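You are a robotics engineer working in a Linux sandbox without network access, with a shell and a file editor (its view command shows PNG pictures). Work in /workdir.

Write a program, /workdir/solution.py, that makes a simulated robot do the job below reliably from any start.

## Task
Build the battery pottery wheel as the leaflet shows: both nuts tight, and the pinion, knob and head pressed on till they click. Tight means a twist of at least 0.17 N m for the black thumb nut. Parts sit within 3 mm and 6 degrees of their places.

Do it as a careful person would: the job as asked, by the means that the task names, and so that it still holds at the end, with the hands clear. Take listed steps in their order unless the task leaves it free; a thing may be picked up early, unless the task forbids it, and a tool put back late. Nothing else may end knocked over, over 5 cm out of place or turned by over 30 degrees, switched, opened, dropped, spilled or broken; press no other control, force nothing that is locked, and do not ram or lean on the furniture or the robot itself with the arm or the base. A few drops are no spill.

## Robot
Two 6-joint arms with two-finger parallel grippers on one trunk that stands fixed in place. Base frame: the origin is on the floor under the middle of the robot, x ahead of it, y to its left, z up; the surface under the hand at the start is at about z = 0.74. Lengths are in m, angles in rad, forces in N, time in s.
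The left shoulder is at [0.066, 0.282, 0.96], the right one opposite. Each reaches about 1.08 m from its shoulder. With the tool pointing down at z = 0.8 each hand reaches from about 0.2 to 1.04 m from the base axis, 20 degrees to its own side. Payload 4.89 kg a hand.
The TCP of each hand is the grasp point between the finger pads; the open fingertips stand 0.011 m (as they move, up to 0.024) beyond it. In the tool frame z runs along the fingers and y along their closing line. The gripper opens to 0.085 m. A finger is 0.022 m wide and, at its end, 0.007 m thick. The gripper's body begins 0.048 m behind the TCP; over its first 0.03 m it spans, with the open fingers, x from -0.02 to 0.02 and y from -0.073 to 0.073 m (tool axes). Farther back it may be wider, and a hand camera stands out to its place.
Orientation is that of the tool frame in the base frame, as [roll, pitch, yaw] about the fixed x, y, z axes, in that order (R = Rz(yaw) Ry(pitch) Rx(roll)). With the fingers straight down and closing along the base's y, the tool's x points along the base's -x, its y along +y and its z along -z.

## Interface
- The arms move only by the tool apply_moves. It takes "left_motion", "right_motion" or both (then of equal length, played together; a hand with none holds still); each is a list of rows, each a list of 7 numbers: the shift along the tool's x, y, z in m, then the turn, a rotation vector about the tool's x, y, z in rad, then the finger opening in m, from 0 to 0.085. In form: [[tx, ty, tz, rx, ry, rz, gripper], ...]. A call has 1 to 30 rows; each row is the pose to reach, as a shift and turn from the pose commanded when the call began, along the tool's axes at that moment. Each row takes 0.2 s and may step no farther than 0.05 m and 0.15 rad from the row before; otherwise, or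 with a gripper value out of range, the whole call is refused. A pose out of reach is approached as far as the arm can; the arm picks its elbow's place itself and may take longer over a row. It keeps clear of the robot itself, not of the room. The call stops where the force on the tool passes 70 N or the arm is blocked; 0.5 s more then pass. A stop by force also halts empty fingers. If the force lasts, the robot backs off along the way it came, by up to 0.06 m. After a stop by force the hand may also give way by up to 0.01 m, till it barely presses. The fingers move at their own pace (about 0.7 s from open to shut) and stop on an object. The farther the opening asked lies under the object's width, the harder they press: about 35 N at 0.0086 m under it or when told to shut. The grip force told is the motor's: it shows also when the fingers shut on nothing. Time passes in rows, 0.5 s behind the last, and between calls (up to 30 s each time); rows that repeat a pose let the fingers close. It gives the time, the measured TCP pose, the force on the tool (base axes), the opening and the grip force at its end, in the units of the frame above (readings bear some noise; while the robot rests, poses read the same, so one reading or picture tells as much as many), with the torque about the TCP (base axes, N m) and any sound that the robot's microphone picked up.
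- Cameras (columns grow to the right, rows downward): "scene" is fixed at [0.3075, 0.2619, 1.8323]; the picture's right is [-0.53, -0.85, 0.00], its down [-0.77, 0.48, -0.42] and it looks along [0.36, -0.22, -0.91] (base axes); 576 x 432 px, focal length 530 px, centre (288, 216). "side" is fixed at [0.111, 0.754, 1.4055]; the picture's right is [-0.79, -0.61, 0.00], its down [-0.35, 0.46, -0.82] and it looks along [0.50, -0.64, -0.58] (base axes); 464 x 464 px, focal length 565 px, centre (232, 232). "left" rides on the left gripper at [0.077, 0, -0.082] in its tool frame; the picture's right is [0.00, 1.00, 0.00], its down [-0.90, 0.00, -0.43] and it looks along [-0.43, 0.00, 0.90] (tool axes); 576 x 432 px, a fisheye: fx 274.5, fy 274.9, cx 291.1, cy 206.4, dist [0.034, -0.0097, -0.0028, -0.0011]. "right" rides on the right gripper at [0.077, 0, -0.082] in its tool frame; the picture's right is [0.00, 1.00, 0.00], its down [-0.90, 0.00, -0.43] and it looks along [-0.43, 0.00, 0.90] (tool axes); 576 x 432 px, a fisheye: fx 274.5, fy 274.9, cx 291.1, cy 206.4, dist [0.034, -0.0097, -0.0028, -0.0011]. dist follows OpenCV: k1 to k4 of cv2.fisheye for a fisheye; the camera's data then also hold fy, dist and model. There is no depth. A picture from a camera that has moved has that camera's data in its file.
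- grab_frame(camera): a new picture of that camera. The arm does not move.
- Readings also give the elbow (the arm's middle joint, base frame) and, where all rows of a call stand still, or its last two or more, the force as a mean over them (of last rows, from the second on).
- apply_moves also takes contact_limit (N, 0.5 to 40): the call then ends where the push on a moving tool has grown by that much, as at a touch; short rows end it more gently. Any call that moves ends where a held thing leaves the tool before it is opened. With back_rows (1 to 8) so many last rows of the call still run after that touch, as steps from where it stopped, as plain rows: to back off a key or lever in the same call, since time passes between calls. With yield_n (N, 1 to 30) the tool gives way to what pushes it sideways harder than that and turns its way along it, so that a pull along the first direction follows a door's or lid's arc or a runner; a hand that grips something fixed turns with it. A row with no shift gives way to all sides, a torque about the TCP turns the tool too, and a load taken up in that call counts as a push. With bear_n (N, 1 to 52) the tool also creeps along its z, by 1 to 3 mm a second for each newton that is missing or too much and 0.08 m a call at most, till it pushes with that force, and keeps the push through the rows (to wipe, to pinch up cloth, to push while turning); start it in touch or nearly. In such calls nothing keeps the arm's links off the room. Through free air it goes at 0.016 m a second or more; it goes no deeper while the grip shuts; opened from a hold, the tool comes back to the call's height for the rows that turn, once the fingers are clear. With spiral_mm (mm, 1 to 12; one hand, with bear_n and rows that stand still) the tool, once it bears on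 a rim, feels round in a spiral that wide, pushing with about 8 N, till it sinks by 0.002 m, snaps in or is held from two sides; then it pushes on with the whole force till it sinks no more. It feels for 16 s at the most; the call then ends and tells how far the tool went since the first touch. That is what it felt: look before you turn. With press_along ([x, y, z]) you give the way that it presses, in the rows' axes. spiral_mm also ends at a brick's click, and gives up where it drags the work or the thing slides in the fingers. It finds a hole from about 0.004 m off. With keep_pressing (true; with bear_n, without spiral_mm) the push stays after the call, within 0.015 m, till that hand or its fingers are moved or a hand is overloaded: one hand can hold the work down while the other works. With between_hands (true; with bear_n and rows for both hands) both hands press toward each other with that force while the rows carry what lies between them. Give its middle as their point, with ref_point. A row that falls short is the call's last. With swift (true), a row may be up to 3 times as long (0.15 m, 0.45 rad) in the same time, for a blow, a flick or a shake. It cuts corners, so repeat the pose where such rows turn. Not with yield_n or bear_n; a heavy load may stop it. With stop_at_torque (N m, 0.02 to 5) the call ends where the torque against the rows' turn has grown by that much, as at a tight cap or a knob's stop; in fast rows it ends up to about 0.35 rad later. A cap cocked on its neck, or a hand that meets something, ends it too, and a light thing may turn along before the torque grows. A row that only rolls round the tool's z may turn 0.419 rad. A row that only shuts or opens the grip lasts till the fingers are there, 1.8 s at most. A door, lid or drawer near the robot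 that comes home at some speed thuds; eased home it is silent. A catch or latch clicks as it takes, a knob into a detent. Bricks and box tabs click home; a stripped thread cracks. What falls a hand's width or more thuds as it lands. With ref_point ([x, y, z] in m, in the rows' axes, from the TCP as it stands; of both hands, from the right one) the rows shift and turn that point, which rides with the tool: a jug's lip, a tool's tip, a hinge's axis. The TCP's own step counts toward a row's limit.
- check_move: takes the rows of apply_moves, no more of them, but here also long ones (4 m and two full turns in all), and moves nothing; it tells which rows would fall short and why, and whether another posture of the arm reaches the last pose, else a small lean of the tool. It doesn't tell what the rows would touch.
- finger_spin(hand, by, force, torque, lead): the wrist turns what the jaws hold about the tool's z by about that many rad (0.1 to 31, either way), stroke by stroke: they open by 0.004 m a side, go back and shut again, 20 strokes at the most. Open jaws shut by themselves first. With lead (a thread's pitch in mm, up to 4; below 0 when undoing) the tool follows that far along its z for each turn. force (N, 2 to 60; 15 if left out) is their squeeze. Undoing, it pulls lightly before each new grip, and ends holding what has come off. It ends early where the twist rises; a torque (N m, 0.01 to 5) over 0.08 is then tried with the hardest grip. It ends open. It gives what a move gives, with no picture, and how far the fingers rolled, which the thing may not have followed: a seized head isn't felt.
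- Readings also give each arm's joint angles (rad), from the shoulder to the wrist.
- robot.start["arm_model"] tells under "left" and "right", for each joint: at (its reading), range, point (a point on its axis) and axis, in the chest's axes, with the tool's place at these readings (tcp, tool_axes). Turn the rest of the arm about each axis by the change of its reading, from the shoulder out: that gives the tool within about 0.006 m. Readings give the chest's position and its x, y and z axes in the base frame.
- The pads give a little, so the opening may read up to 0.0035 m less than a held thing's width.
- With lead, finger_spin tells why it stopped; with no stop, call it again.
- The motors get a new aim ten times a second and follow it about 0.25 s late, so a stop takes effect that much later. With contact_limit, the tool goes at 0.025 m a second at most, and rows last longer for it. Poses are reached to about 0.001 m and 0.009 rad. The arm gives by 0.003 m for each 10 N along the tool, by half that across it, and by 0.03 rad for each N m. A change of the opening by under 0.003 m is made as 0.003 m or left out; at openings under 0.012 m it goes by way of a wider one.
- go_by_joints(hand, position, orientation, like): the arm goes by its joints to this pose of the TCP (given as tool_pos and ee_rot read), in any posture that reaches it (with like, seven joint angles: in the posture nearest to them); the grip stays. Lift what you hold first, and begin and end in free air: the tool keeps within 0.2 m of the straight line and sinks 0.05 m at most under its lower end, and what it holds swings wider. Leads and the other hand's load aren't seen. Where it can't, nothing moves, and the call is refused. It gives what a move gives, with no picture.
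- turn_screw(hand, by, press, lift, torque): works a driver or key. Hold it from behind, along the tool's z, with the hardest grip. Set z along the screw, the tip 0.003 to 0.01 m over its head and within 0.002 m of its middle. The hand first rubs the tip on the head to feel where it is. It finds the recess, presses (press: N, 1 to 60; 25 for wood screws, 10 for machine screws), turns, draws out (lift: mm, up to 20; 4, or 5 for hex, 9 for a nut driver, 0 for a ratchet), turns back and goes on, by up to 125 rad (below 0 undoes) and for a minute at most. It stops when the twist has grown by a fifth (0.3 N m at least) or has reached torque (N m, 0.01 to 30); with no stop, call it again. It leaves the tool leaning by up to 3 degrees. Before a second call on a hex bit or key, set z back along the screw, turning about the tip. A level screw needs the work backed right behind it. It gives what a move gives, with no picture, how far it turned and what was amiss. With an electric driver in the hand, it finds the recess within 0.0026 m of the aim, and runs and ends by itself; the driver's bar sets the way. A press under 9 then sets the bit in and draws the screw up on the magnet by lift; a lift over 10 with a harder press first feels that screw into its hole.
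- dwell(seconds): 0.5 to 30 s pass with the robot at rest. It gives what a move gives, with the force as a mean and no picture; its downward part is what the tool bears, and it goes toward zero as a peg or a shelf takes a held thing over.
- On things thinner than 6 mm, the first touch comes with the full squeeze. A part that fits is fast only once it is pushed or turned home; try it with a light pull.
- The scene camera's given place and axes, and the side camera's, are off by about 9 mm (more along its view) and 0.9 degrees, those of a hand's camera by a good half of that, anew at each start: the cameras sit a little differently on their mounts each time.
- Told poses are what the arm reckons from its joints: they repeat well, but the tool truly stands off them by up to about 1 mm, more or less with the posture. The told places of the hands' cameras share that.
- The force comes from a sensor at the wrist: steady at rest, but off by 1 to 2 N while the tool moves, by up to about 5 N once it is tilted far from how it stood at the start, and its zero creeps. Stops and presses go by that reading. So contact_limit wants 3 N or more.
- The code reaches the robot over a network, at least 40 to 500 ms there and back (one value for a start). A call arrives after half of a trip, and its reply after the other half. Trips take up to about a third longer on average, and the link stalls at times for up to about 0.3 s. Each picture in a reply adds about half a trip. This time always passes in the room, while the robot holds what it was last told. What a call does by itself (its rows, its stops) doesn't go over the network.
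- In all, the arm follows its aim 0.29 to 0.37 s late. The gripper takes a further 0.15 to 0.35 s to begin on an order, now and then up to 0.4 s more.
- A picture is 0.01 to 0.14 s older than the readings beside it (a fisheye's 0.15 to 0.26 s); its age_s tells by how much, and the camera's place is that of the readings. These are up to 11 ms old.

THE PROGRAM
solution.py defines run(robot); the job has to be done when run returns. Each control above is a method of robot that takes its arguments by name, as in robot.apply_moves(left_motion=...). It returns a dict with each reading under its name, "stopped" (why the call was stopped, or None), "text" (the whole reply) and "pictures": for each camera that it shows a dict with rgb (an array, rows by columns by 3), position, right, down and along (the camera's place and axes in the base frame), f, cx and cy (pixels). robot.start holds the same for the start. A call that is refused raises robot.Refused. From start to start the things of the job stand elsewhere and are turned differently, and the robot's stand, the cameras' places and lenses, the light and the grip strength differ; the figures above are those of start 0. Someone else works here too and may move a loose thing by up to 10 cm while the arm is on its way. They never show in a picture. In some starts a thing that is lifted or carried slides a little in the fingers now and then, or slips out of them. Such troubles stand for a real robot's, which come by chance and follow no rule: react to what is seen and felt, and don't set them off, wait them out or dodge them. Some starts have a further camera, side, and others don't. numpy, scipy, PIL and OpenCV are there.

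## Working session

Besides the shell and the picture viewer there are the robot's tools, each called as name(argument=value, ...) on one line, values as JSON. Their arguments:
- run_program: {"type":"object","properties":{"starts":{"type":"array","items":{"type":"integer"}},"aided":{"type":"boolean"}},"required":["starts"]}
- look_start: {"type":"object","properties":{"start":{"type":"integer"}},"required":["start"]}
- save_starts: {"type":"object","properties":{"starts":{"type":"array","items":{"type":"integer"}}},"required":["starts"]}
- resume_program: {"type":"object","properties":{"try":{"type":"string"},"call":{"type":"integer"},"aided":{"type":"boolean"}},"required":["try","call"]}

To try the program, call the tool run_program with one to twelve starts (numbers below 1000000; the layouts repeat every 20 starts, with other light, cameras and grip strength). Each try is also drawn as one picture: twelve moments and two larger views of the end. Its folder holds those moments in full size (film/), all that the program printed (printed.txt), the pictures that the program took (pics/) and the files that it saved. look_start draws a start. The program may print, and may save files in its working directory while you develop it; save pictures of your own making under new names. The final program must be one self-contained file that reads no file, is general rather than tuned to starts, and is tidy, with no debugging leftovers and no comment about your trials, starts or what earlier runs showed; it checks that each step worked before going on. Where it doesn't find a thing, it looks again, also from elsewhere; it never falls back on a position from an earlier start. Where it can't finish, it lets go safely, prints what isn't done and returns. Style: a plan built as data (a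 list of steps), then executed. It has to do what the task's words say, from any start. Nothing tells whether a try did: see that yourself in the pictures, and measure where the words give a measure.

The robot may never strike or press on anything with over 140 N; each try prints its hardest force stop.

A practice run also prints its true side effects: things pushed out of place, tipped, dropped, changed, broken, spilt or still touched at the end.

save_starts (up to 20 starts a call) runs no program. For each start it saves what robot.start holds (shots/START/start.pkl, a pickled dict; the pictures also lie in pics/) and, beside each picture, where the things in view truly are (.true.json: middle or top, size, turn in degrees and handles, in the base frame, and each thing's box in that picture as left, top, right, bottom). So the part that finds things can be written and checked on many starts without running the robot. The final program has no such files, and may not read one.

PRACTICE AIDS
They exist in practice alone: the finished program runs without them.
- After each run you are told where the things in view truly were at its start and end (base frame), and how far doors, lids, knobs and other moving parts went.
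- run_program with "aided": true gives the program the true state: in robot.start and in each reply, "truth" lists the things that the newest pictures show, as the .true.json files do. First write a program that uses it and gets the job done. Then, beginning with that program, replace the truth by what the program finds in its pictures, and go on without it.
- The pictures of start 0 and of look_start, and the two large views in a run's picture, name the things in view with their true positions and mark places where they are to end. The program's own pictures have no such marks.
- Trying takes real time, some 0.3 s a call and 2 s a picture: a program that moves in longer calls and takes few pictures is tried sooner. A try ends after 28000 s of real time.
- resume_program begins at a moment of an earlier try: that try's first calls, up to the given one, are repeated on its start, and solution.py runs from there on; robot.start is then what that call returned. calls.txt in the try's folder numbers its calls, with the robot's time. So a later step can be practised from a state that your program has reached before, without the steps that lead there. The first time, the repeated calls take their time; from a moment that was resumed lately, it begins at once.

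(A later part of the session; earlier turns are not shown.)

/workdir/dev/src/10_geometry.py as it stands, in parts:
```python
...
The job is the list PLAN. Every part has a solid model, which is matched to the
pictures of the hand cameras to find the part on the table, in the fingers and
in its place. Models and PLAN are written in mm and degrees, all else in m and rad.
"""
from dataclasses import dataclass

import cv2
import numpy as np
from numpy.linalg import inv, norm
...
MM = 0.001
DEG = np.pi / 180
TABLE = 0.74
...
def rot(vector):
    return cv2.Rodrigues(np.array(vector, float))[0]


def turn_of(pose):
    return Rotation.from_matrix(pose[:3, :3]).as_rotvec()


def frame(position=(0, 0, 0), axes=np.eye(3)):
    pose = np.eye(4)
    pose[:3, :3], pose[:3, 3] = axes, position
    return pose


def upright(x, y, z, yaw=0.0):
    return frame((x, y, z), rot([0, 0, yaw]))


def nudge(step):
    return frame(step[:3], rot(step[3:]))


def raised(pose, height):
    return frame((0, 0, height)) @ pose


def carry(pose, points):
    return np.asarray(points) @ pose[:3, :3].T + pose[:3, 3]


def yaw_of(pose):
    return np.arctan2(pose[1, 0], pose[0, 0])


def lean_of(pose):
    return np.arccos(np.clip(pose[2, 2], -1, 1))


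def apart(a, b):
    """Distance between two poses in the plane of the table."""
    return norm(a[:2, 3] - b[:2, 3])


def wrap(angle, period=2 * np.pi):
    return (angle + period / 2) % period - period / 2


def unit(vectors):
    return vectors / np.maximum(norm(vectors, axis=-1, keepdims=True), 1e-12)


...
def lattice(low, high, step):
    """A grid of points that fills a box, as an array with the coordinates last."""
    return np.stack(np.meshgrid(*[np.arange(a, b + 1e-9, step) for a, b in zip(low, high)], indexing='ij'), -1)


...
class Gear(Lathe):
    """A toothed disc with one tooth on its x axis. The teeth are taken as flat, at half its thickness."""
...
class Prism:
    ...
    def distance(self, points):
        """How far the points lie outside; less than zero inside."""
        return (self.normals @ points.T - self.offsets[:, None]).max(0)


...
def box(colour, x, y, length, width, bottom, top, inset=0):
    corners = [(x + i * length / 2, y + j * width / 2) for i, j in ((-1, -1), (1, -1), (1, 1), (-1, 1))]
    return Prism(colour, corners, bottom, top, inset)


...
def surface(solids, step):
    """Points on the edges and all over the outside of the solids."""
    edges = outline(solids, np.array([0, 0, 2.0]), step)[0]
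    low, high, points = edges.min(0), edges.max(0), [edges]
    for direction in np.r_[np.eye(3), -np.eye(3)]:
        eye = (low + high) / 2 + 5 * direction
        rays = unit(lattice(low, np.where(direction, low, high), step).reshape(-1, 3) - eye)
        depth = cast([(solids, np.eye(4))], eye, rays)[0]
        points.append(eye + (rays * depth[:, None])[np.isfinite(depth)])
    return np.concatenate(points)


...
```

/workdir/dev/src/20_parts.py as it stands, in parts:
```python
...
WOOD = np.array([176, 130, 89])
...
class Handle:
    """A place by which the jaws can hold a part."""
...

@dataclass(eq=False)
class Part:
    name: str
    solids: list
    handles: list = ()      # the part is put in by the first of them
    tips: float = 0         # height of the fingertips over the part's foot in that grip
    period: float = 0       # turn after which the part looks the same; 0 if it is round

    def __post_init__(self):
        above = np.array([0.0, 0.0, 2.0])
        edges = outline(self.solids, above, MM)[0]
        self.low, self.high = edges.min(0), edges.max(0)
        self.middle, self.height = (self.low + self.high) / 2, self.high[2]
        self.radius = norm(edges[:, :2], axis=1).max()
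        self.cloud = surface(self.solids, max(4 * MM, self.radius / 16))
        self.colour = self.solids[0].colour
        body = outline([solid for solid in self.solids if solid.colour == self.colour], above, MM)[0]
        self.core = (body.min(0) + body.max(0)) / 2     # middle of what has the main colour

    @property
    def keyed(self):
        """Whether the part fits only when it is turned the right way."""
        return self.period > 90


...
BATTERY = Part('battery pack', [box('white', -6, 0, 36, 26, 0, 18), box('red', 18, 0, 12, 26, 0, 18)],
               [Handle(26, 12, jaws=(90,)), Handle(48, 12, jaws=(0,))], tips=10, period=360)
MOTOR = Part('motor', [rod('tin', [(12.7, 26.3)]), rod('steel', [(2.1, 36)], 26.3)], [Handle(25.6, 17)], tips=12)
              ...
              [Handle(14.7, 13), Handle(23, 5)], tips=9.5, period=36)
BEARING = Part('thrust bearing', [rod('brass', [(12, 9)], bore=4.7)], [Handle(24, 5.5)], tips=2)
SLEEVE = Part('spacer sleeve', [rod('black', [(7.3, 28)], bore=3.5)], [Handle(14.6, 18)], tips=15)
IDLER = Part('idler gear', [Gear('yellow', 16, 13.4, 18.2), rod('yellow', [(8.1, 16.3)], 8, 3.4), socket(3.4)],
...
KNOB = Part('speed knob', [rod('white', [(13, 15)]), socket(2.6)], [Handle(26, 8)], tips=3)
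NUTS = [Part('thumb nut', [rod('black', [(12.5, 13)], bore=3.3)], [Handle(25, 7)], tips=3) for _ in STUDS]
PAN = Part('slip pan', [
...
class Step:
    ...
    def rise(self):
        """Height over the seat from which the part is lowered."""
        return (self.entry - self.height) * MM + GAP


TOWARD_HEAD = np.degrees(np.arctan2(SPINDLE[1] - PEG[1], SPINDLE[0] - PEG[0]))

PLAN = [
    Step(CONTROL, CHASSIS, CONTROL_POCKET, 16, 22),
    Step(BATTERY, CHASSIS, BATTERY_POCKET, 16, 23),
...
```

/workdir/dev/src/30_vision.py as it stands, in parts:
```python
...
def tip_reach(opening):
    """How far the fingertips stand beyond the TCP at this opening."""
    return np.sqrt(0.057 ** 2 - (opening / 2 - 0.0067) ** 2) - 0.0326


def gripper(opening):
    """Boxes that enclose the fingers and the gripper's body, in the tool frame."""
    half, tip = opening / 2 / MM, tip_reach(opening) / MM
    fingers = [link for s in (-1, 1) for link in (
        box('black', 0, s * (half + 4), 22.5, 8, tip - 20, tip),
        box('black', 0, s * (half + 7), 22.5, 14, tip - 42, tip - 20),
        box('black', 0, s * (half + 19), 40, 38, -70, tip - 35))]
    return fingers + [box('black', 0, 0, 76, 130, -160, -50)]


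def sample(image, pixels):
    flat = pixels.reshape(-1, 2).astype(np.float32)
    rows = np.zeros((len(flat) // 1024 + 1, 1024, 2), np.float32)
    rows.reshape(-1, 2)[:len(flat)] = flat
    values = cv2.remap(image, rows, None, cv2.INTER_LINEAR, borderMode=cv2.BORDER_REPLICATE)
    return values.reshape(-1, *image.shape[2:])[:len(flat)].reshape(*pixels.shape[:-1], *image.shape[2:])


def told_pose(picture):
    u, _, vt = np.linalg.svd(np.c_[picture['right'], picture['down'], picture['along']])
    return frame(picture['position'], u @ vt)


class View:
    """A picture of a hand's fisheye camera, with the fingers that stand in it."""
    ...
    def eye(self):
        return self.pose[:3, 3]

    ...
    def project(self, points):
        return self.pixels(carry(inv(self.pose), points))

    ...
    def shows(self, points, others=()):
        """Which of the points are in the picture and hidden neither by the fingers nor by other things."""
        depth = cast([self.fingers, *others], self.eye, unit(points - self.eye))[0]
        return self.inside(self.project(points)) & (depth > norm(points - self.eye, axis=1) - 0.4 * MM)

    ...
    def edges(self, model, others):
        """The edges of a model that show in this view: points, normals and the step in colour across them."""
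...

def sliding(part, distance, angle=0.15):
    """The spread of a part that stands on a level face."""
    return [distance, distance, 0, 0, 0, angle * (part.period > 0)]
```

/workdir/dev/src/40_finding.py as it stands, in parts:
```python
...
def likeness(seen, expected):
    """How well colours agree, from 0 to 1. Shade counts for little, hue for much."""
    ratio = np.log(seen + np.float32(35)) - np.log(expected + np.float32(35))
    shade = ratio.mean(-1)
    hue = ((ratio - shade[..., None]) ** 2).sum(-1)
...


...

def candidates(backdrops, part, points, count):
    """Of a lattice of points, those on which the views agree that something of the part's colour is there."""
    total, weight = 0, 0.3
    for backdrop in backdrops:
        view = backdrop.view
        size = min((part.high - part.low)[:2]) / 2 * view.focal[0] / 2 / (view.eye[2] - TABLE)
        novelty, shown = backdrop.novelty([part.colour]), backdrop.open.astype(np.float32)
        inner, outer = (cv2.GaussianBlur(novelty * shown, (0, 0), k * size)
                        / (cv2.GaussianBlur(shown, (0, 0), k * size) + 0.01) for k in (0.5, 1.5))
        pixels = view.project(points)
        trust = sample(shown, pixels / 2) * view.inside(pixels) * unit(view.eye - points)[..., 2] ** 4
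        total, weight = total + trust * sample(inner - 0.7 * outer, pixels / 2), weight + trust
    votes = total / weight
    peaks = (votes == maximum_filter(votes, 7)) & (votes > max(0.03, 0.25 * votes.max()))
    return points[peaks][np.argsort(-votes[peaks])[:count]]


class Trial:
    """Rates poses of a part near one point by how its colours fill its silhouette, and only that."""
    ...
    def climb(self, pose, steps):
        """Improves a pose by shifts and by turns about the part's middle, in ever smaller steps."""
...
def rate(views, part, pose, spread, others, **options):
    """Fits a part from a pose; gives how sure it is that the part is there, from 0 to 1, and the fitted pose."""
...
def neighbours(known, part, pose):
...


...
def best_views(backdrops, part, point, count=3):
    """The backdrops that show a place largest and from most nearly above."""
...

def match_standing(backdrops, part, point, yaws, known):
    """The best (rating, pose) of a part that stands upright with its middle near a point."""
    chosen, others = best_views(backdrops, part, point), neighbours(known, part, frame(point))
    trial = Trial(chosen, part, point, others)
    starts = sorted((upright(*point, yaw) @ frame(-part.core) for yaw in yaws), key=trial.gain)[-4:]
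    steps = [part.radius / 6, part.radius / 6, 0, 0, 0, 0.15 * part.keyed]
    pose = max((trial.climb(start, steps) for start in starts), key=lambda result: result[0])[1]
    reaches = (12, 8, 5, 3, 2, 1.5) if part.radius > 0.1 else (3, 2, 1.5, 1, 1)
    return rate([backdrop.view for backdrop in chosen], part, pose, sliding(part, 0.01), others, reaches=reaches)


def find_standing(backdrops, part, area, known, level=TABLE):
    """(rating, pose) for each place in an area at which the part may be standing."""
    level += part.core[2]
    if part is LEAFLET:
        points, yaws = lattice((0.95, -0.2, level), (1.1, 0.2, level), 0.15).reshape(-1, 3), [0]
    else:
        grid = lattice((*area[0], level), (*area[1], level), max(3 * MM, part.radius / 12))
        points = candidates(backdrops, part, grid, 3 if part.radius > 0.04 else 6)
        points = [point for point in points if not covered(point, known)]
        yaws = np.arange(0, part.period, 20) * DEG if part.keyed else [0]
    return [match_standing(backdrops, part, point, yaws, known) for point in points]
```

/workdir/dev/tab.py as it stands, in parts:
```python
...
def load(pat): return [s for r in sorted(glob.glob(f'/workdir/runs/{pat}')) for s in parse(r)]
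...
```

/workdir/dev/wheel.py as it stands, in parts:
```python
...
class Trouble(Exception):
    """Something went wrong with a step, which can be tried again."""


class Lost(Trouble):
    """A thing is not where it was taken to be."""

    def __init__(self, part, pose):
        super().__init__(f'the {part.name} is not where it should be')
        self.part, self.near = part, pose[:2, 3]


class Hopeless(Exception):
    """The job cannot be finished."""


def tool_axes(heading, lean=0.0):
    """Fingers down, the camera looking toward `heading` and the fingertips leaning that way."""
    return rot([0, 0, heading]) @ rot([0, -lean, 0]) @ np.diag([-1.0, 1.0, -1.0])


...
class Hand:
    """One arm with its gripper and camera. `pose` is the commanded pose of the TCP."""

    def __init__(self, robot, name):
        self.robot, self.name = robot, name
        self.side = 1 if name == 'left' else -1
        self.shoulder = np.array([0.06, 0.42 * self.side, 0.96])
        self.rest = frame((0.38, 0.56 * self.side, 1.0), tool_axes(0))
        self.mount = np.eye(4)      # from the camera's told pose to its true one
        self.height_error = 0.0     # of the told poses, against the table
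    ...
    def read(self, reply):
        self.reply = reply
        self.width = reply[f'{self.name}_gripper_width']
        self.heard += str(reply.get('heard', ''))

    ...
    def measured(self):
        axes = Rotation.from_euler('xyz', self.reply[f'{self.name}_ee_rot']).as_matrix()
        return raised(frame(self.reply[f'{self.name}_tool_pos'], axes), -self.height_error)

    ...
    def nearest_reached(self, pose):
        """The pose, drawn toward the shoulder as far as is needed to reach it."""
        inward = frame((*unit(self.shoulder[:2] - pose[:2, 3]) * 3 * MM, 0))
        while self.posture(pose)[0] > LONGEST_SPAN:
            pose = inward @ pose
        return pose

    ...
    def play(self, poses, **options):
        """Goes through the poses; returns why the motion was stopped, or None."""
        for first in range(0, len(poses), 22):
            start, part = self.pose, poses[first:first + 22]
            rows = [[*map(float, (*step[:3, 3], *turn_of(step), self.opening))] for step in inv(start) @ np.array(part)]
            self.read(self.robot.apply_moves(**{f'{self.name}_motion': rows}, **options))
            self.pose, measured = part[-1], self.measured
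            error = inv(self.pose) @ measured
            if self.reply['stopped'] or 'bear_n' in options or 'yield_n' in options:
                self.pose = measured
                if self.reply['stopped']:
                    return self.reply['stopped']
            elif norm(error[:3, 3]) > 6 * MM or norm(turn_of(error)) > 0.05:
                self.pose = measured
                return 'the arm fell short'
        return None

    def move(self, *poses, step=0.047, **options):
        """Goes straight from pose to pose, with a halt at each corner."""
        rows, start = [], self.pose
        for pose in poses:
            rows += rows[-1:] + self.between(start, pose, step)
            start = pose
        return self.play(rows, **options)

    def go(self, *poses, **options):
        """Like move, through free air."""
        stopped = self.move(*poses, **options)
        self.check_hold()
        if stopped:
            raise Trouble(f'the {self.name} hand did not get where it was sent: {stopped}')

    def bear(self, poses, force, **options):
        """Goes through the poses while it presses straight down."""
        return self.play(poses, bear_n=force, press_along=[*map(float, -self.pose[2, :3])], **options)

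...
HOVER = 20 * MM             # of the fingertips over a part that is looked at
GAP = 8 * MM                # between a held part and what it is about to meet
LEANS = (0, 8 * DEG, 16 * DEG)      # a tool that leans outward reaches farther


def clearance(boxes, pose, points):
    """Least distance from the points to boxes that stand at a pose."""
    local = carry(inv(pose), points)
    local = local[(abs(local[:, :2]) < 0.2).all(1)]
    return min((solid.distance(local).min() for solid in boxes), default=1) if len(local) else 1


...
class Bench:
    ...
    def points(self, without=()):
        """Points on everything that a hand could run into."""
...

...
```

View /workdir/tmp/a.png

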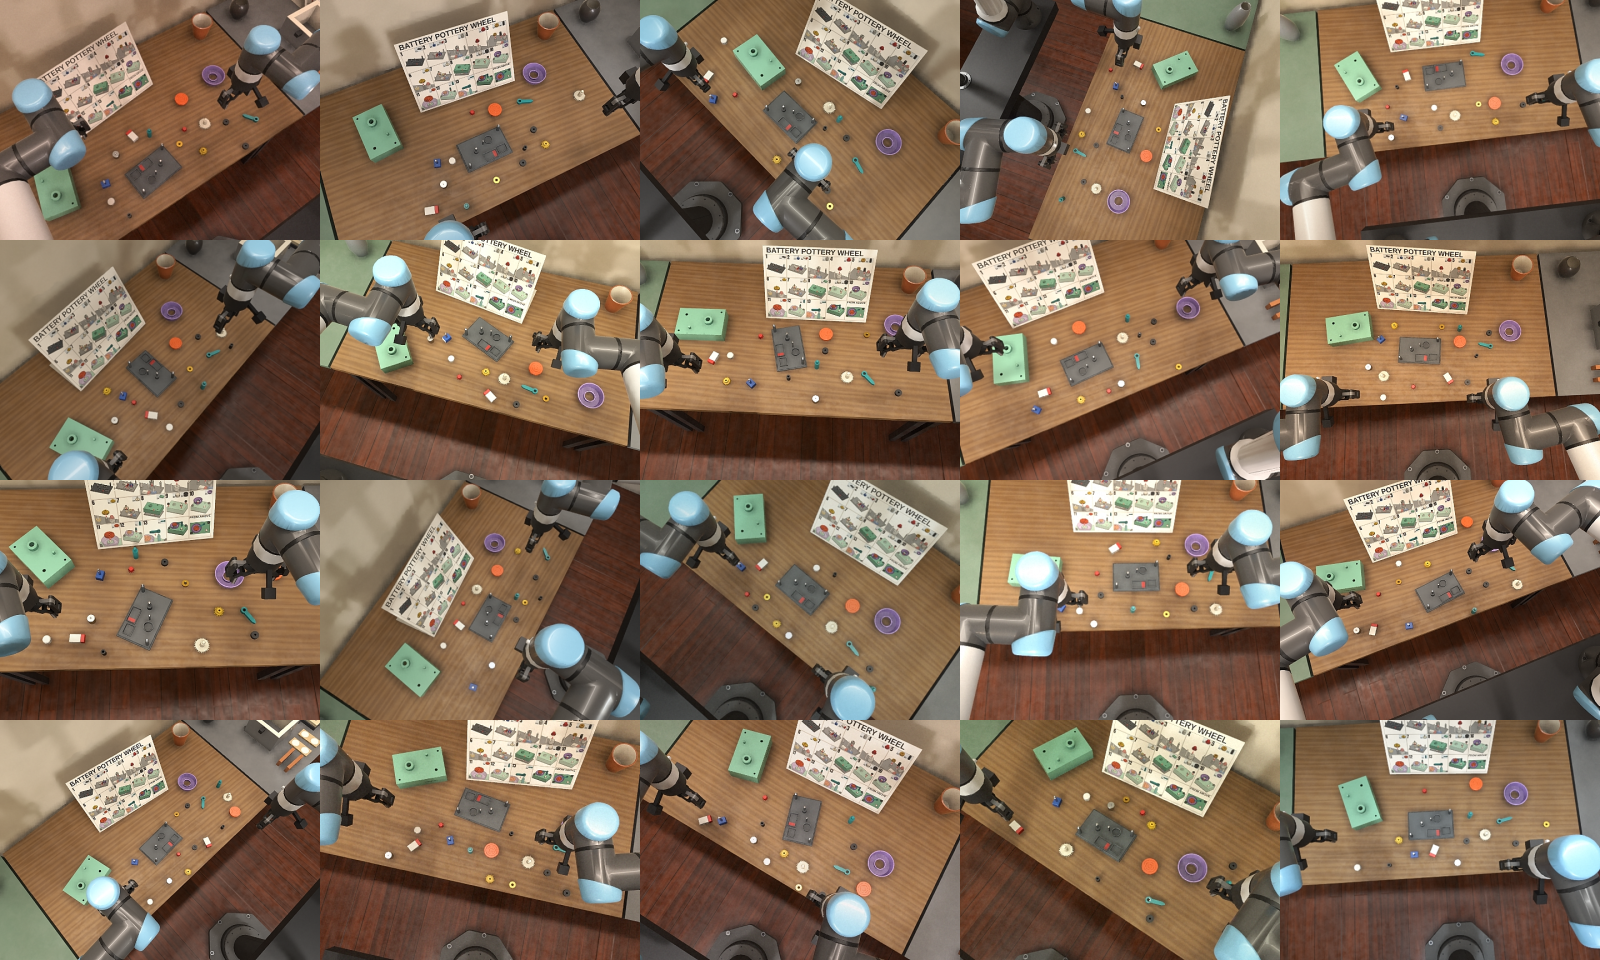

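```bash
cd /workdir && python - <<'E'
import re
def sub(path,a,b,n=1):
    s=open(path).read(); assert s.count(a)>=1,(path,a); open(path,'w').write(s.replace(a,b) if n==0 else s.replace(a,b,n))
g='dev/src/10_geometry.py'
sub(g,"from dataclasses import dataclass\n","from dataclasses import dataclass\nfrom functools import lru_cache\nfrom itertools import product\n")
sub(g,"def carry(pose, points):","def backed(tool, distance):\n    return tool @ frame((0, 0, -distance))\n\n\ndef carry(pose, points):")
sub(g,"def apart(a, b):","def standing(pose):\n    \"\"\"Whether a pose is upright on the table.\"\"\"\n    return lean_of(pose) < 1e-3 and abs(pose[2, 3] - TABLE) < 1e-4\n\n\ndef apart(a, b):")
sub(g,"""    low, high, points = edges.min(0), edges.max(0), [edges]
""","""    low, high, points = edges.min(0), edges.max(0), [edges]
    points += [gear.rim * (1, 1, z / Gear.LEVEL) for gear in solids if isinstance(gear, Gear) for z in (0, Gear.THICKNESS)]
""")
p='dev/src/20_parts.py'
sub(p,"""    period: float = 0       # turn after which the part looks the same; 0 if it is round
""","""    period: float = 0       # turn after which the part looks the same; 0 if it is round
    reversible: bool = False        # the same when it is upside down
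""")
sub(p,"""        self.colour = self.solids[0].colour
""","""        self.colour = self.solids[0].colour
        self.bounds = [box(self.colour, *self.middle[:2] / MM, *(self.high - self.low)[:2] / MM, 0, self.height / MM)]
""")
sub(p,"""# middle of what has the main colour
""","""# middle of what has the main colour
        self.tipping = np.arctan2(self.cloud[self.cloud[:, 2] < MM, 1].max(), self.core[2])
""")
sub(p,"tips=10, period=360)","tips=10, period=360, reversible=True)")
sub(p,"[Handle(24, 5.5)], tips=2)","[Handle(24, 5.5)], tips=2, reversible=True)")
sub(p,"[Handle(14.6, 18)], tips=15)","[Handle(14.6, 18)], tips=15, reversible=True)")
sub(p,"[Handle(25, 7)], tips=3)","[Handle(25, 7)], tips=3, reversible=True)")
sub(p,"""        return (self.entry - self.height) * MM + GAP
""","""        return (self.entry - self.height) * MM + GAP

    @property
    def slack(self):
        \"\"\"Height over the seat below which the part has entered as far as it goes without its finish.\"\"\"
        return {'set': 2.8, 'click': 4.3, 'tighten': 9}[self.finish] * MM
""")
sub(p,"@dataclass(eq=False)\nclass Step:","GAP = 8 * MM                # between a held part and what it is about to meet\n\n\n@dataclass(eq=False)\nclass Step:")
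v='dev/src/30_vision.py'
sub(v,"def gripper(opening):","@lru_cache(100)\ndef gripper(opening):")
sub(v,'''def sliding(part, distance, angle=0.15):
    """The spread of a part that stands on a level face."""
    return [distance, distance, 0, 0, 0, angle * (part.period > 0)]
''','''def freedom(part, pose, distance, angle=0.15):
    """The spread for `fit`: an upright part can slide and turn, a fallen one can move in every way."""
    fallen = lean_of(pose) > 1e-3
    return np.array([distance, distance, distance * fallen, angle * fallen, angle * fallen, angle * (part.period > 0)])
''')
f='dev/src/40_finding.py'
s=open(f).read()
s=s[:s.index("def match_standing(")]+'''def match_standing(backdrops, part, point, yaws, known):
    """The best (rating, pose) of a part that stands upright with its core near a point."""
    chosen, others = best_views(backdrops, part, point), neighbours(known, part, frame(point))
    trial = Trial(chosen, part, point, others)
    starts = sorted((upright(*point, yaw) @ frame(-part.core) for yaw in yaws), key=trial.gain)[-4:]
    steps = [part.radius / 6, part.radius / 6, 0, 0, 0, 0.15 * part.keyed]
    pose = max((trial.climb(start, steps) for start in starts), key=lambda result: result[0])[1]
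    reaches = (12, 8, 5, 3, 2, 1.5) if part.radius > 0.1 else (3, 2, 1.5, 1, 1)
    return rate([backdrop.view for backdrop in chosen], part, pose, freedom(part, pose, 0.01), others, reaches=reaches)


def match_fallen(backdrops, part, point, known):
    """The best (rating, pose) of a part that lies in any way with its core near a point."""
    views, others = [backdrop.view for backdrop in backdrops], neighbours(known, part, frame(point))
    trial, size = Trial(backdrops, part, point, others), norm(part.high - part.middle)
    steps = [size / 6, size / 6, size / 6, 0.25, 0.25, 0.25 * part.keyed]
    spins = range(0, part.period, 45) if part.keyed else [0]
    matches = []
    for tilt in range(0, 91 if part.reversible else 181, 30):
        starts = [upright(*point, heading * DEG) @ frame(axes=rot([0, tilt * DEG, 0])) @ upright(0, 0, 0, spin * DEG)
                  @ frame(-part.core) for heading in range(0, 360 if tilt % 180 or part.keyed else 1, 30) for spin in spins]
        for start in sorted(starts, key=trial.gain)[-2:]:
            pose = trial.climb(start, steps)[1] @ nudge([0, 0, 0, 0.01, 0, 0])
            matches.append(rate(views, part, pose, freedom(part, pose, 0.005), others, reaches=(5, 3, 2, 1.5, 1, 1)))
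    rating, pose = max(matches, key=lambda match: match[0])
    if part.reversible and pose[2, 2] < 0:
        pose = pose @ frame((0, 0, part.height), rot([np.pi, 0, 0]))
    if lean_of(pose) < 8 * DEG and pose[2, 3] < TABLE + 4 * MM:
        pose = upright(*pose[:2, 3], TABLE, yaw_of(pose))
        return rate(views, part, pose, freedom(part, pose, 0.003), others)
    return rating, raised(pose, max(0, TABLE - carry(pose, part.cloud)[:, 2].min()))


def table_outline(views):
    """The corners of the table's top, as far as the views show it."""
    cells = lattice((0.2, -0.8, TABLE), (1.3, 0.8, TABLE), 0.01)[:, :, 0]
    votes = 0
    for view in views:
        shown = view.shows(cells.reshape(-1, 3)).reshape(cells.shape[:2])
        votes = votes + shown * (likeness(sample(view.rgb, view.project(cells)), WOOD * view.gain) - 0.45)
    wooden = cv2.morphologyEx((votes > 0).astype(np.uint8), cv2.MORPH_OPEN, np.ones((7, 7))) > 0
    return cv2.convexHull(cells[wooden][:, :2].astype(np.float32))[:, 0]
'''
s=s.replace('''def candidates(backdrops, part, points, count):
    """Of a lattice of points, those on which the views agree that something of the part's colour is there."""''','''def candidates(backdrops, part, points, allowed, count):
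    """Of the allowed points of a lattice, those on which the views agree that something of the part's colour is there."""''')
s=s.replace("    votes = total / weight\n","    votes = allowed * total / weight\n")
open(f,'w').write(s)
E
cat > dev/src/50_hand.py <<'E'
# ---------------------------------------------------------------- the hands

WIDE_OPEN = 0.085
LONGEST_SPAN = 0.812        # from the shoulder to the first wrist joint
WRIST_RANGE = 2.95
JOINT_RADIUS = 0.07
CAMERA_AND_WRIST = [box('black', 72, 0, 76, 70, -135, -70), box('black', 0, 0, 130, 130, -310, -160)]


class Trouble(Exception):
    """Something went wrong with a step, which can be tried again."""


class Lost(Trouble):
    """A thing is not where it was taken to be."""

    def __init__(self, part, pose):
        super().__init__(f'the {part.name} is not where it should be')
        self.part, self.near = part, pose[:2, 3]


class Hopeless(Exception):
    """The job cannot be finished."""


@dataclass
class Load:
    part: Part
    held: np.ndarray        # the part's pose in the tool frame
    width: float            # of the jaws on it
    place: np.ndarray       # a pose of the tool at which it can be put on the table


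def tool_axes(heading, lean=0.0):
    """Fingers down, the camera looking toward `heading` and the fingertips leaning that way."""
    return rot([0, 0, heading]) @ rot([0, -lean, 0]) @ np.diag([-1.0, 1.0, -1.0])


def plumb(tool):
    return frame(tool[:3, 3], tool_axes(np.arctan2(-tool[0, 1], tool[1, 1])))


def clearance(boxes, pose, points):
    """Least distance from the points to boxes that stand at a pose."""
    local = carry(inv(pose), points)
    local = local[(abs(local[:, :2]) < 0.2).all(1)]
    return min(solid.distance(local).min() for solid in boxes) if len(local) else 1


def over_table(boxes, pose):
    """Height of the boxes' lowest corner over the table."""
    return carry(pose, np.concatenate([rim for solid in boxes for rim in solid.rims]))[:, 2].min() - TABLE


class Hand:
    """One arm with its gripper and camera. `pose` is the commanded pose of the TCP."""

    def __init__(self, robot, name):
        self.robot, self.name = robot, name
        self.side = 1 if name == 'left' else -1
        self.shoulder = np.array([0.06, 0.42 * self.side, 0.96])
        self.rest = frame((0.38, 0.56 * self.side, 1.0), tool_axes(0))
        self.mount = np.eye(4)      # from the camera's told pose to its true one
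        self.height_error = 0.0     # of the told poses, against the table
        self.brackets = []          # the camera's told pose in the tool frame, from each picture
        self.heard = ''             # all sounds since this was last cleared
        self.load = None
        self.read(robot.start)
        self.pose = self.measured
        self.opening = min(self.width, WIDE_OPEN)

    def read(self, reply):
        self.reply = reply
        self.width = reply[f'{self.name}_gripper_width']
        self.heard += str(reply.get('heard', ''))

    @property
    def measured(self):
        axes = Rotation.from_euler('xyz', self.reply[f'{self.name}_ee_rot']).as_matrix()
        return raised(frame(self.reply[f'{self.name}_tool_pos'], axes), -self.height_error)

    def look(self):
        picture = self.robot.grab_frame(camera=self.name)['pictures'][self.name]
        told = raised(told_pose(picture), -self.height_error)
        self.brackets.append(inv(self.measured) @ told)
        bracket = np.mean(self.brackets, axis=0)
        u, _, vt = np.linalg.svd(bracket[:3, :3])
        self.pose = told @ inv(frame(bracket[:3, 3], u @ vt))
        return View(picture, told, self.mount, self.pose, min(self.width, WIDE_OPEN))

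    def outward(self, point):
        return np.arctan2(point[1] - self.shoulder[1], point[0] - self.shoulder[0])

    def posture(self, pose):
        """At a pose: the points along the wrist from the hand to the forearm, the arm's bearing and its last joint's turn."""
        last = backed(pose, 0.242)[:3, 3]
        bearing = self.outward(last) + self.side * np.arcsin(min(1, 0.134 / norm((last - self.shoulder)[:2])))
        across = np.array([-np.sin(bearing), np.cos(bearing), 0])
        link = unit(np.cross(pose[:3, 2], across))
        middle = last - 0.1 * link
        joints = np.array([last, middle, middle - across * ((last - self.shoulder) @ across)])
        return joints, bearing, np.arctan2(link @ pose[:3, 1], -link @ pose[:3, 0])

    def span(self, pose):
        return norm(self.posture(pose)[0][-1] - self.shoulder)

    def reaches(self, pose):
        return (self.span(pose) < LONGEST_SPAN - 2 * MM and abs(self.posture(pose)[2]) < WRIST_RANGE
                and pose[1, 3] * self.side > -0.3)

    def nearest_reached(self, pose):
        """The pose, drawn toward the shoulder as far as is needed to reach it."""
        inward = frame((*unit(self.shoulder[:2] - pose[:2, 3]) * 3 * MM, 0))
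        while self.span(pose) > LONGEST_SPAN:
            pose = inward @ pose
        return pose

    def room(self, pose, opening, points):
        """Least distance from the points to the hand at a pose, or from its wrist to the table."""
        joints = self.posture(pose)[0]
        nearest = min(norm(points[::3] - joint, axis=1).min(initial=joint[2] - TABLE) for joint in joints)
        return min(clearance(gripper(opening) + CAMERA_AND_WRIST, pose, points), nearest - JOINT_RADIUS)

    def between(self, start, end, step=0.047):
        """Poses in rows' distance along the straight way from one pose to another, within the wrist's range."""
        (_, bearing0, twist0), (_, bearing1, twist1) = self.posture(start), self.posture(end)
        shift, swing = end[:3, 3] - start[:3, 3], bearing1 - twist1 - bearing0 + twist0
        swing += wrap(yaw_of(plumb(end)) - yaw_of(plumb(start)) - swing)
        rest = turn_of(inv(upright(0, 0, 0, swing) @ start) @ end)
        count = int(max(norm(shift) / step, (abs(swing) + norm(rest)) / 0.14)) + 1
        return [frame(start[:3, 3] + t * shift, rot([0, 0, t * swing]) @ start[:3, :3] @ rot(t * rest))
                for t in np.arange(1, count + 1) / count]

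    def play(self, poses, **options):
        """Goes through the poses; returns why the motion was stopped, or None."""
        for first in range(0, len(poses), 22):
            start, batch = self.pose, poses[first:first + 22]
            rows = [[*map(float, (*step[:3, 3], *turn_of(step), self.opening))] for step in inv(start) @ np.array(batch)]
            self.read(self.robot.apply_moves(**{f'{self.name}_motion': rows}, **options))
            error = inv(batch[-1]) @ self.measured
            short = norm(error[:3, 3]) > 6 * MM or norm(turn_of(error)) > 0.05
            self.pose = self.measured if short or self.reply['stopped'] or 'bear_n' in options else batch[-1]
            self.check_hold()
            if self.reply['stopped'] or short and 'bear_n' not in options:
                return self.reply['stopped'] or 'the arm fell short'
        return None

    def move(self, *poses, step=0.047, **options):
        """Goes straight from pose to pose, with a halt at each corner."""
        rows, start = [], self.pose
        for pose in poses:
            rows += rows[-1:] + self.between(start, pose, step)
            start = pose
        return self.play(rows, **options)

    def go(self, *poses, **options):
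        """Like move, through free air."""
        stopped = self.move(*poses, **options)
        if stopped:
            raise Trouble(f'the {self.name} hand did not get where it was sent: {stopped}')

    def bear(self, poses, force, **options):
        """Goes through the poses while it presses straight down."""
        return self.play(poses, bear_n=force, press_along=[*map(float, -self.pose[2, :3])], **options)

    def withdraw(self, pose):
        """Goes to a pose after pressing; the first move only takes the push off."""
        if self.move(self.nearest_reached(pose)):
            self.go(self.nearest_reached(pose))

    def check_hold(self):
        if self.load and self.width < min(self.load.width - 4 * MM, 4 * MM):
            part, self.load = self.load.part, None
            raise Lost(part, self.pose)

    def set_opening(self, opening):
        self.opening = float(np.clip(opening, 0, WIDE_OPEN))
        self.play([self.pose])


E
cat > dev/src/60_planning.py <<'E'
# ---------------------------------------------------------------- choosing grips

FINGER_ROOM = 12 * MM       # by which the jaws stand wider than a part that they go round
HOVER = 20 * MM             # of the fingertips over a part that is looked at
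LEANS = (0, 8 * DEG, 16 * DEG)      # a tool that leans outward reaches farther
STEEP = np.cos(63 * DEG)    # the tool never points less steeply down than this


@dataclass
class Way:
    """How a hand moves a part: the poses of the tool where it grips and where it lets go."""
    cost: float = np.inf
    hand: Hand = None
    width: float = 0
    pick: np.ndarray = None
    place: np.ndarray = None


def cheapest(ways):
    return min(ways, key=lambda way: way.cost, default=Way())


def clear_of(part, pose, tool, width):
    """The tool drawn back from a grip until its fingertips are well over the part."""
    tips = backed(tool, -tip_reach(width))
    return backed(tool, (carry(pose, part.cloud)[:, 2].max() + HOVER - tips[2, 3]) / -tool[2, 2])


def grip_cost(hand, tool, width, rise, points):
    """How awkward a grip is; infinite where the hand would hit something or cannot rise from it."""
    if not (hand.reaches(tool) and hand.reaches(raised(tool, rise))):
        return np.inf
    room = hand.room(tool, width + FINGER_ROOM, points)
    if room < 1.5 * MM or over_table(gripper(width) + CAMERA_AND_WRIST, tool) < MM:
        return np.inf
    span, twist = hand.span(tool), abs(hand.posture(tool)[2])
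    return 0.02 / min(room, 0.02) + 0.25 * twist + 2 * (twist > 2.6) + span + 60 * max(0, span - 0.78)


def grips(part, pose, lean):
    """The tool poses that hold an upright part by its first handle; the second half is the first turned round."""
    handle = part.handles[0]
    jaws = np.arange(0, 180, 15) if handle.jaws is None else np.array(handle.jaws)
    tips = carry(pose, np.array([handle.x, 0, part.tips + 11 * np.sin(lean)]) * MM)
    return [backed(frame(tips, tool_axes(yaw_of(pose) + turn * DEG, lean)), tip_reach(handle.width * MM))
            for turn in np.r_[jaws - 90, jaws + 90]]


def upright_way(hand, part, source, target, rise, lean, points):
    """The best way for a hand to move an upright part by its first handle, given how far it must rise from the target."""
    width, picks, places = part.handles[0].width * MM, grips(part, source, lean), grips(part, target, lean)
    costs = np.add.outer([grip_cost(hand, pick, width, part.height - part.tips * MM + HOVER, points) for pick in picks],
                         [grip_cost(hand, place, width, rise, points) for place in places])
    if part.keyed:
        same = np.eye(len(picks), dtype=bool)
        costs[~(same | np.roll(same, len(picks) // 2, 0) & (part.period == 180))] = np.inf
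    i, j = np.unravel_index(costs.argmin(), costs.shape)
    return Way(costs[i, j] + 20 * lean, hand, width, picks[i], places[j])


def holds(part, pose):
    """(cost, width, tool pose in the part's frame) of the grips from above on a part that lies in any way."""
    up = pose[2, :3]
    for rank, handle in enumerate(part.handles):
        width = handle.width * MM
        turns = (np.arctan2(up[1], up[0]) / DEG + np.arange(0, 360, 30) if handle.jaws is None
                 else np.add.outer(handle.jaws, (-90, 90)).ravel())
        for turn, lean in product(turns, range(-180, 180, 10)):
            axes = tool_axes(turn * DEG, lean * DEG)
            askew, steepness = abs(up @ axes[:, 1]), -up @ axes[:, 2]
            if askew > 0.6 or steepness < STEEP:
                continue
            for depth, offset in product((10, 6, 3, 1), (0, 4, -4, 8, -8)):
                tips = ((handle.x, 0, handle.height) + axes @ (offset, 0, depth)) * MM
                hold = backed(frame(tips, axes), tip_reach(width))
                if (over_table(gripper(width) + CAMERA_AND_WRIST, pose @ hold) > MM
                        and clearance(gripper(width + 3 * MM), hold, part.cloud) > MM
                        and clearance(gripper(width + FINGER_ROOM), hold, part.cloud) > 1.5 * MM):
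                    yield 2 * rank + 6 / depth + abs(offset) / 5 + 8 * askew + 4 * (1 - steepness), width, hold


def stance(part, hold, width):
    """(cost, pose at the origin of the table) in which a held part is put down as nearly upright as the hold allows.

    What cannot be stood up in one go is laid on its side.
    """
    for tilt in (0, 10, -10, 20, -20, 80, -80, 90, -90):
        pose = frame(axes=rot(hold[:3, 1] * tilt * DEG))
        pose[2, 3] = TABLE - carry(pose, part.cloud)[:, 2].min()
        tool, settles = pose @ hold, abs(tilt) * DEG < part.tipping / 2
        if (settles or abs(tilt) > 45) and -tool[2, 2] > STEEP and over_table(gripper(width) + CAMERA_AND_WRIST, tool) > 1.5 * MM:
            return abs(tilt) / 4 + 4 * (1 + tool[2, 2]), pose
    return np.inf, None


def way_to_table(hands, part, source, spots, points, suits):
    """A way to stand a part on the first of the spots that has room for it and that `suits` its new pose."""
    near, choices = points[norm(points - source[:3, 3], axis=1) < 0.45], []
    for cost, width, hold in holds(part, source):
        extra, stand = stance(part, hold, width)
        choices += [(cost + extra, hand, width, hold, stand) for hand in hands if stand is not None and hand.reaches(source @ hold)]
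    choices = [(cost + grip_cost(hand, source @ hold, width, 0.04, near), hand, width, hold, stand)
               for cost, hand, width, hold, stand in choices]
    for cost, hand, width, hold, stand in sorted(choices, key=lambda choice: choice[0])[:12]:
        for x, y in spots if cost < np.inf else ():
            targets = [upright(x, y, 0, yaw * DEG) @ stand for yaw in range(0, 360, 20)]
            ways = [Way(grip_cost(hand, target @ hold, width, 0.04, points), hand, width, source @ hold, target @ hold)
                    for target in targets if hand.reaches(target @ hold) and clearance(part.bounds, target, points) > 10 * MM]
            for way in sorted(ways, key=lambda way: way.cost)[:3]:
                if way.cost < np.inf and suits(way.place @ inv(hold)):
                    return way
    return Way()


E
```

```text
(no output)
```

```bash
cd /workdir && grep -n -B2 -A4 "bear_n': 22" runs/009_start7/calls.log | sed -e 's/apply_moves//' -e "s/'press_along': \[[^]]*\]//" -e 's/M=\[[^]]*\]//' | cut -c1-420 | head -24
```

```text
50-[79 146.9]  left {'left_motion': 1} p=[0.7767, 0.1407, 0.831] F=[-0.7, -0.3, 1.4]  w=0.0148 g=30.8 [] []
51-[80 148.4]  left {'left_motion': 1, 'contact_limit': 8} p=[0.7773, 0.1407, 0.8201] F=[-1.2, 0.4, 1.6]  w=0.0148 g=30.9 ["stopped in row 1 (left hand): the force on the tool changed by as much as was asked; the commanded pose now lies on the row's line, as far along as the tool got"] ['stopped in row 1 (left hand)']
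52:[81 150.4]  left {'left_motion': 6, 'bear_n': 22, } p=[0.7777, 0.1407, 0.8188] F=[-2.7, 0.0, 22.0]  w=0.0148 g=30.5 ['heard: snap'] ['heard']
53-[82 152.6]  left {'left_motion': 1} p=[0.7776, 0.1407, 0.819] F=[-0.7, 0.6, 0.7]  w=0.0263 g=0.0 [] []
54-[83 153.5]  left {'left_motion': 1} p=[0.7774, 0.1406, 0.8339] F=[-0.3, -0.1, 0.2]  w=0.0263 g=0.1 [] []
55-[84 154.5]  left {'left_motion': 1} p=[0.7773, 0.1409, 0.8456] F=[-0.7, -0.3, 0.6]  w=0.0263 g=0.2 [] []
56-[86 159.3]  left {'left_motion': 18} p=[0.3791, 0.5598, 0.999] F=[-0.4, -0.1, 0.4]  w=0.0263 g=0.1 [] []
--
110-[164 280.1]  left {'left_motion': 1} p=[0.7319, 0.1869, 0.8489] F=[-1.2, -0.2, 0.7]  w=0.0259 g=30.4 [] []
111-[165 281.6]  left {'left_motion': 1, 'contact_limit': 8} p=[0.7323, 0.1868, 0.8374] F=[-1.0, 0.3, 0.9]  w=0.0259 g=31.3 ["stopped in row 1 (left hand): the force on the tool changed by as much as was asked; the commanded pose now lies on the row's line, as far along as the tool got"] ['stopped in row 1 (left hand)']
112:[166 283.6]  left {'left_motion': 6, 'bear_n': 22, } p=[0.7328, 0.1869, 0.8359] F=[-3.3, -0.6, 22.7]  w=0.0259 g=30.8 ['heard: snap'] ['heard']
113-[167 285.4]  left {'left_motion': 1} p=[0.7336, 0.187, 0.8352] F=[-0.7, -0.1, 0.1]  w=0.0382 g=0.0 [] []
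114-[168 286.3]  left {'left_motion': 1} p=[0.7321, 0.187, 0.8569] F=[-0.7, 0.1, 0.2]  w=0.0382 g=0.1 [] []
115-[169 287.2]  left {'left_motion': 1} p=[0.7329, 0.187, 0.8685] F=[-0.9, -0.3, -0.2]  w=0.0382 g=0.0 [] []
116-[171 291.6]  left {'left_motion': 15} p=[0.3803, 0.5602, 1.0018] F=[-1.0, -0.4, 0.6]  w=0.0382 g=0.1 [] []
--
161-[232 721.5]  left {'left_motion': 1, 'contact_limit': 8} p=[0.8332, 0.1766, 0.8615] F=[-1.0, -0.3, 0.9]  w=0.0562 g=31.2 ["stopped in row 1 (left hand): the force on the tool changed by as much as was asked; the commanded pose now lies on the row's line, as far along as the tool got"] ['stopped in row 1 (left hand)']
162-[233 738.9]  left {'left_motion': 3, 'bear_n': 12, , 'spiral_mm': 4} p=[0.8317, 0.1809, 0.8598] F=[4.4, -8.9, 8.3]  w=0.0554 g=30.9 ['the left tool went since the first touch: [-0.0015, 0.0043, -0.0015]'] ['the left tool went since the first touch']
163:[234 740.8]  left {'left_motion': 6, 'bear_n': 22, } p=[0.8321, 0.1811, 0.8561] F=[1.1, -8.9, 21.2]  w=0.0554 g=30.6 ['heard: snap'] ['heard']
164-[235 743.0]  left {'left_motion': 1} p=[0.8321, 0.1809, 0.8564] F=[-1.4, -0.3, 1.4]  w=0.0677 g=0.1 [] []
165-[236 744.0]  left {'left_motion': 1} p=[0.8296, 0.1845, 0.8731] F=[-1.3, 0.0, 0.8]  w=0.0677 g=0.1 [] []
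166-[237 744.9]  left {'left_motion': 1} p=[0.8319, 0.1807, 0.8858] F=[-1.4, -0.4, 0.8]  w=0.0677 g=0.0 [] []
167-[239 749.0]  left {'left_motion': 13} p=[0.7219, 0.0553, 0.8483] F=[-1.1, -0.6, 0.8]  w=0.031 g=0.0 [] []
```

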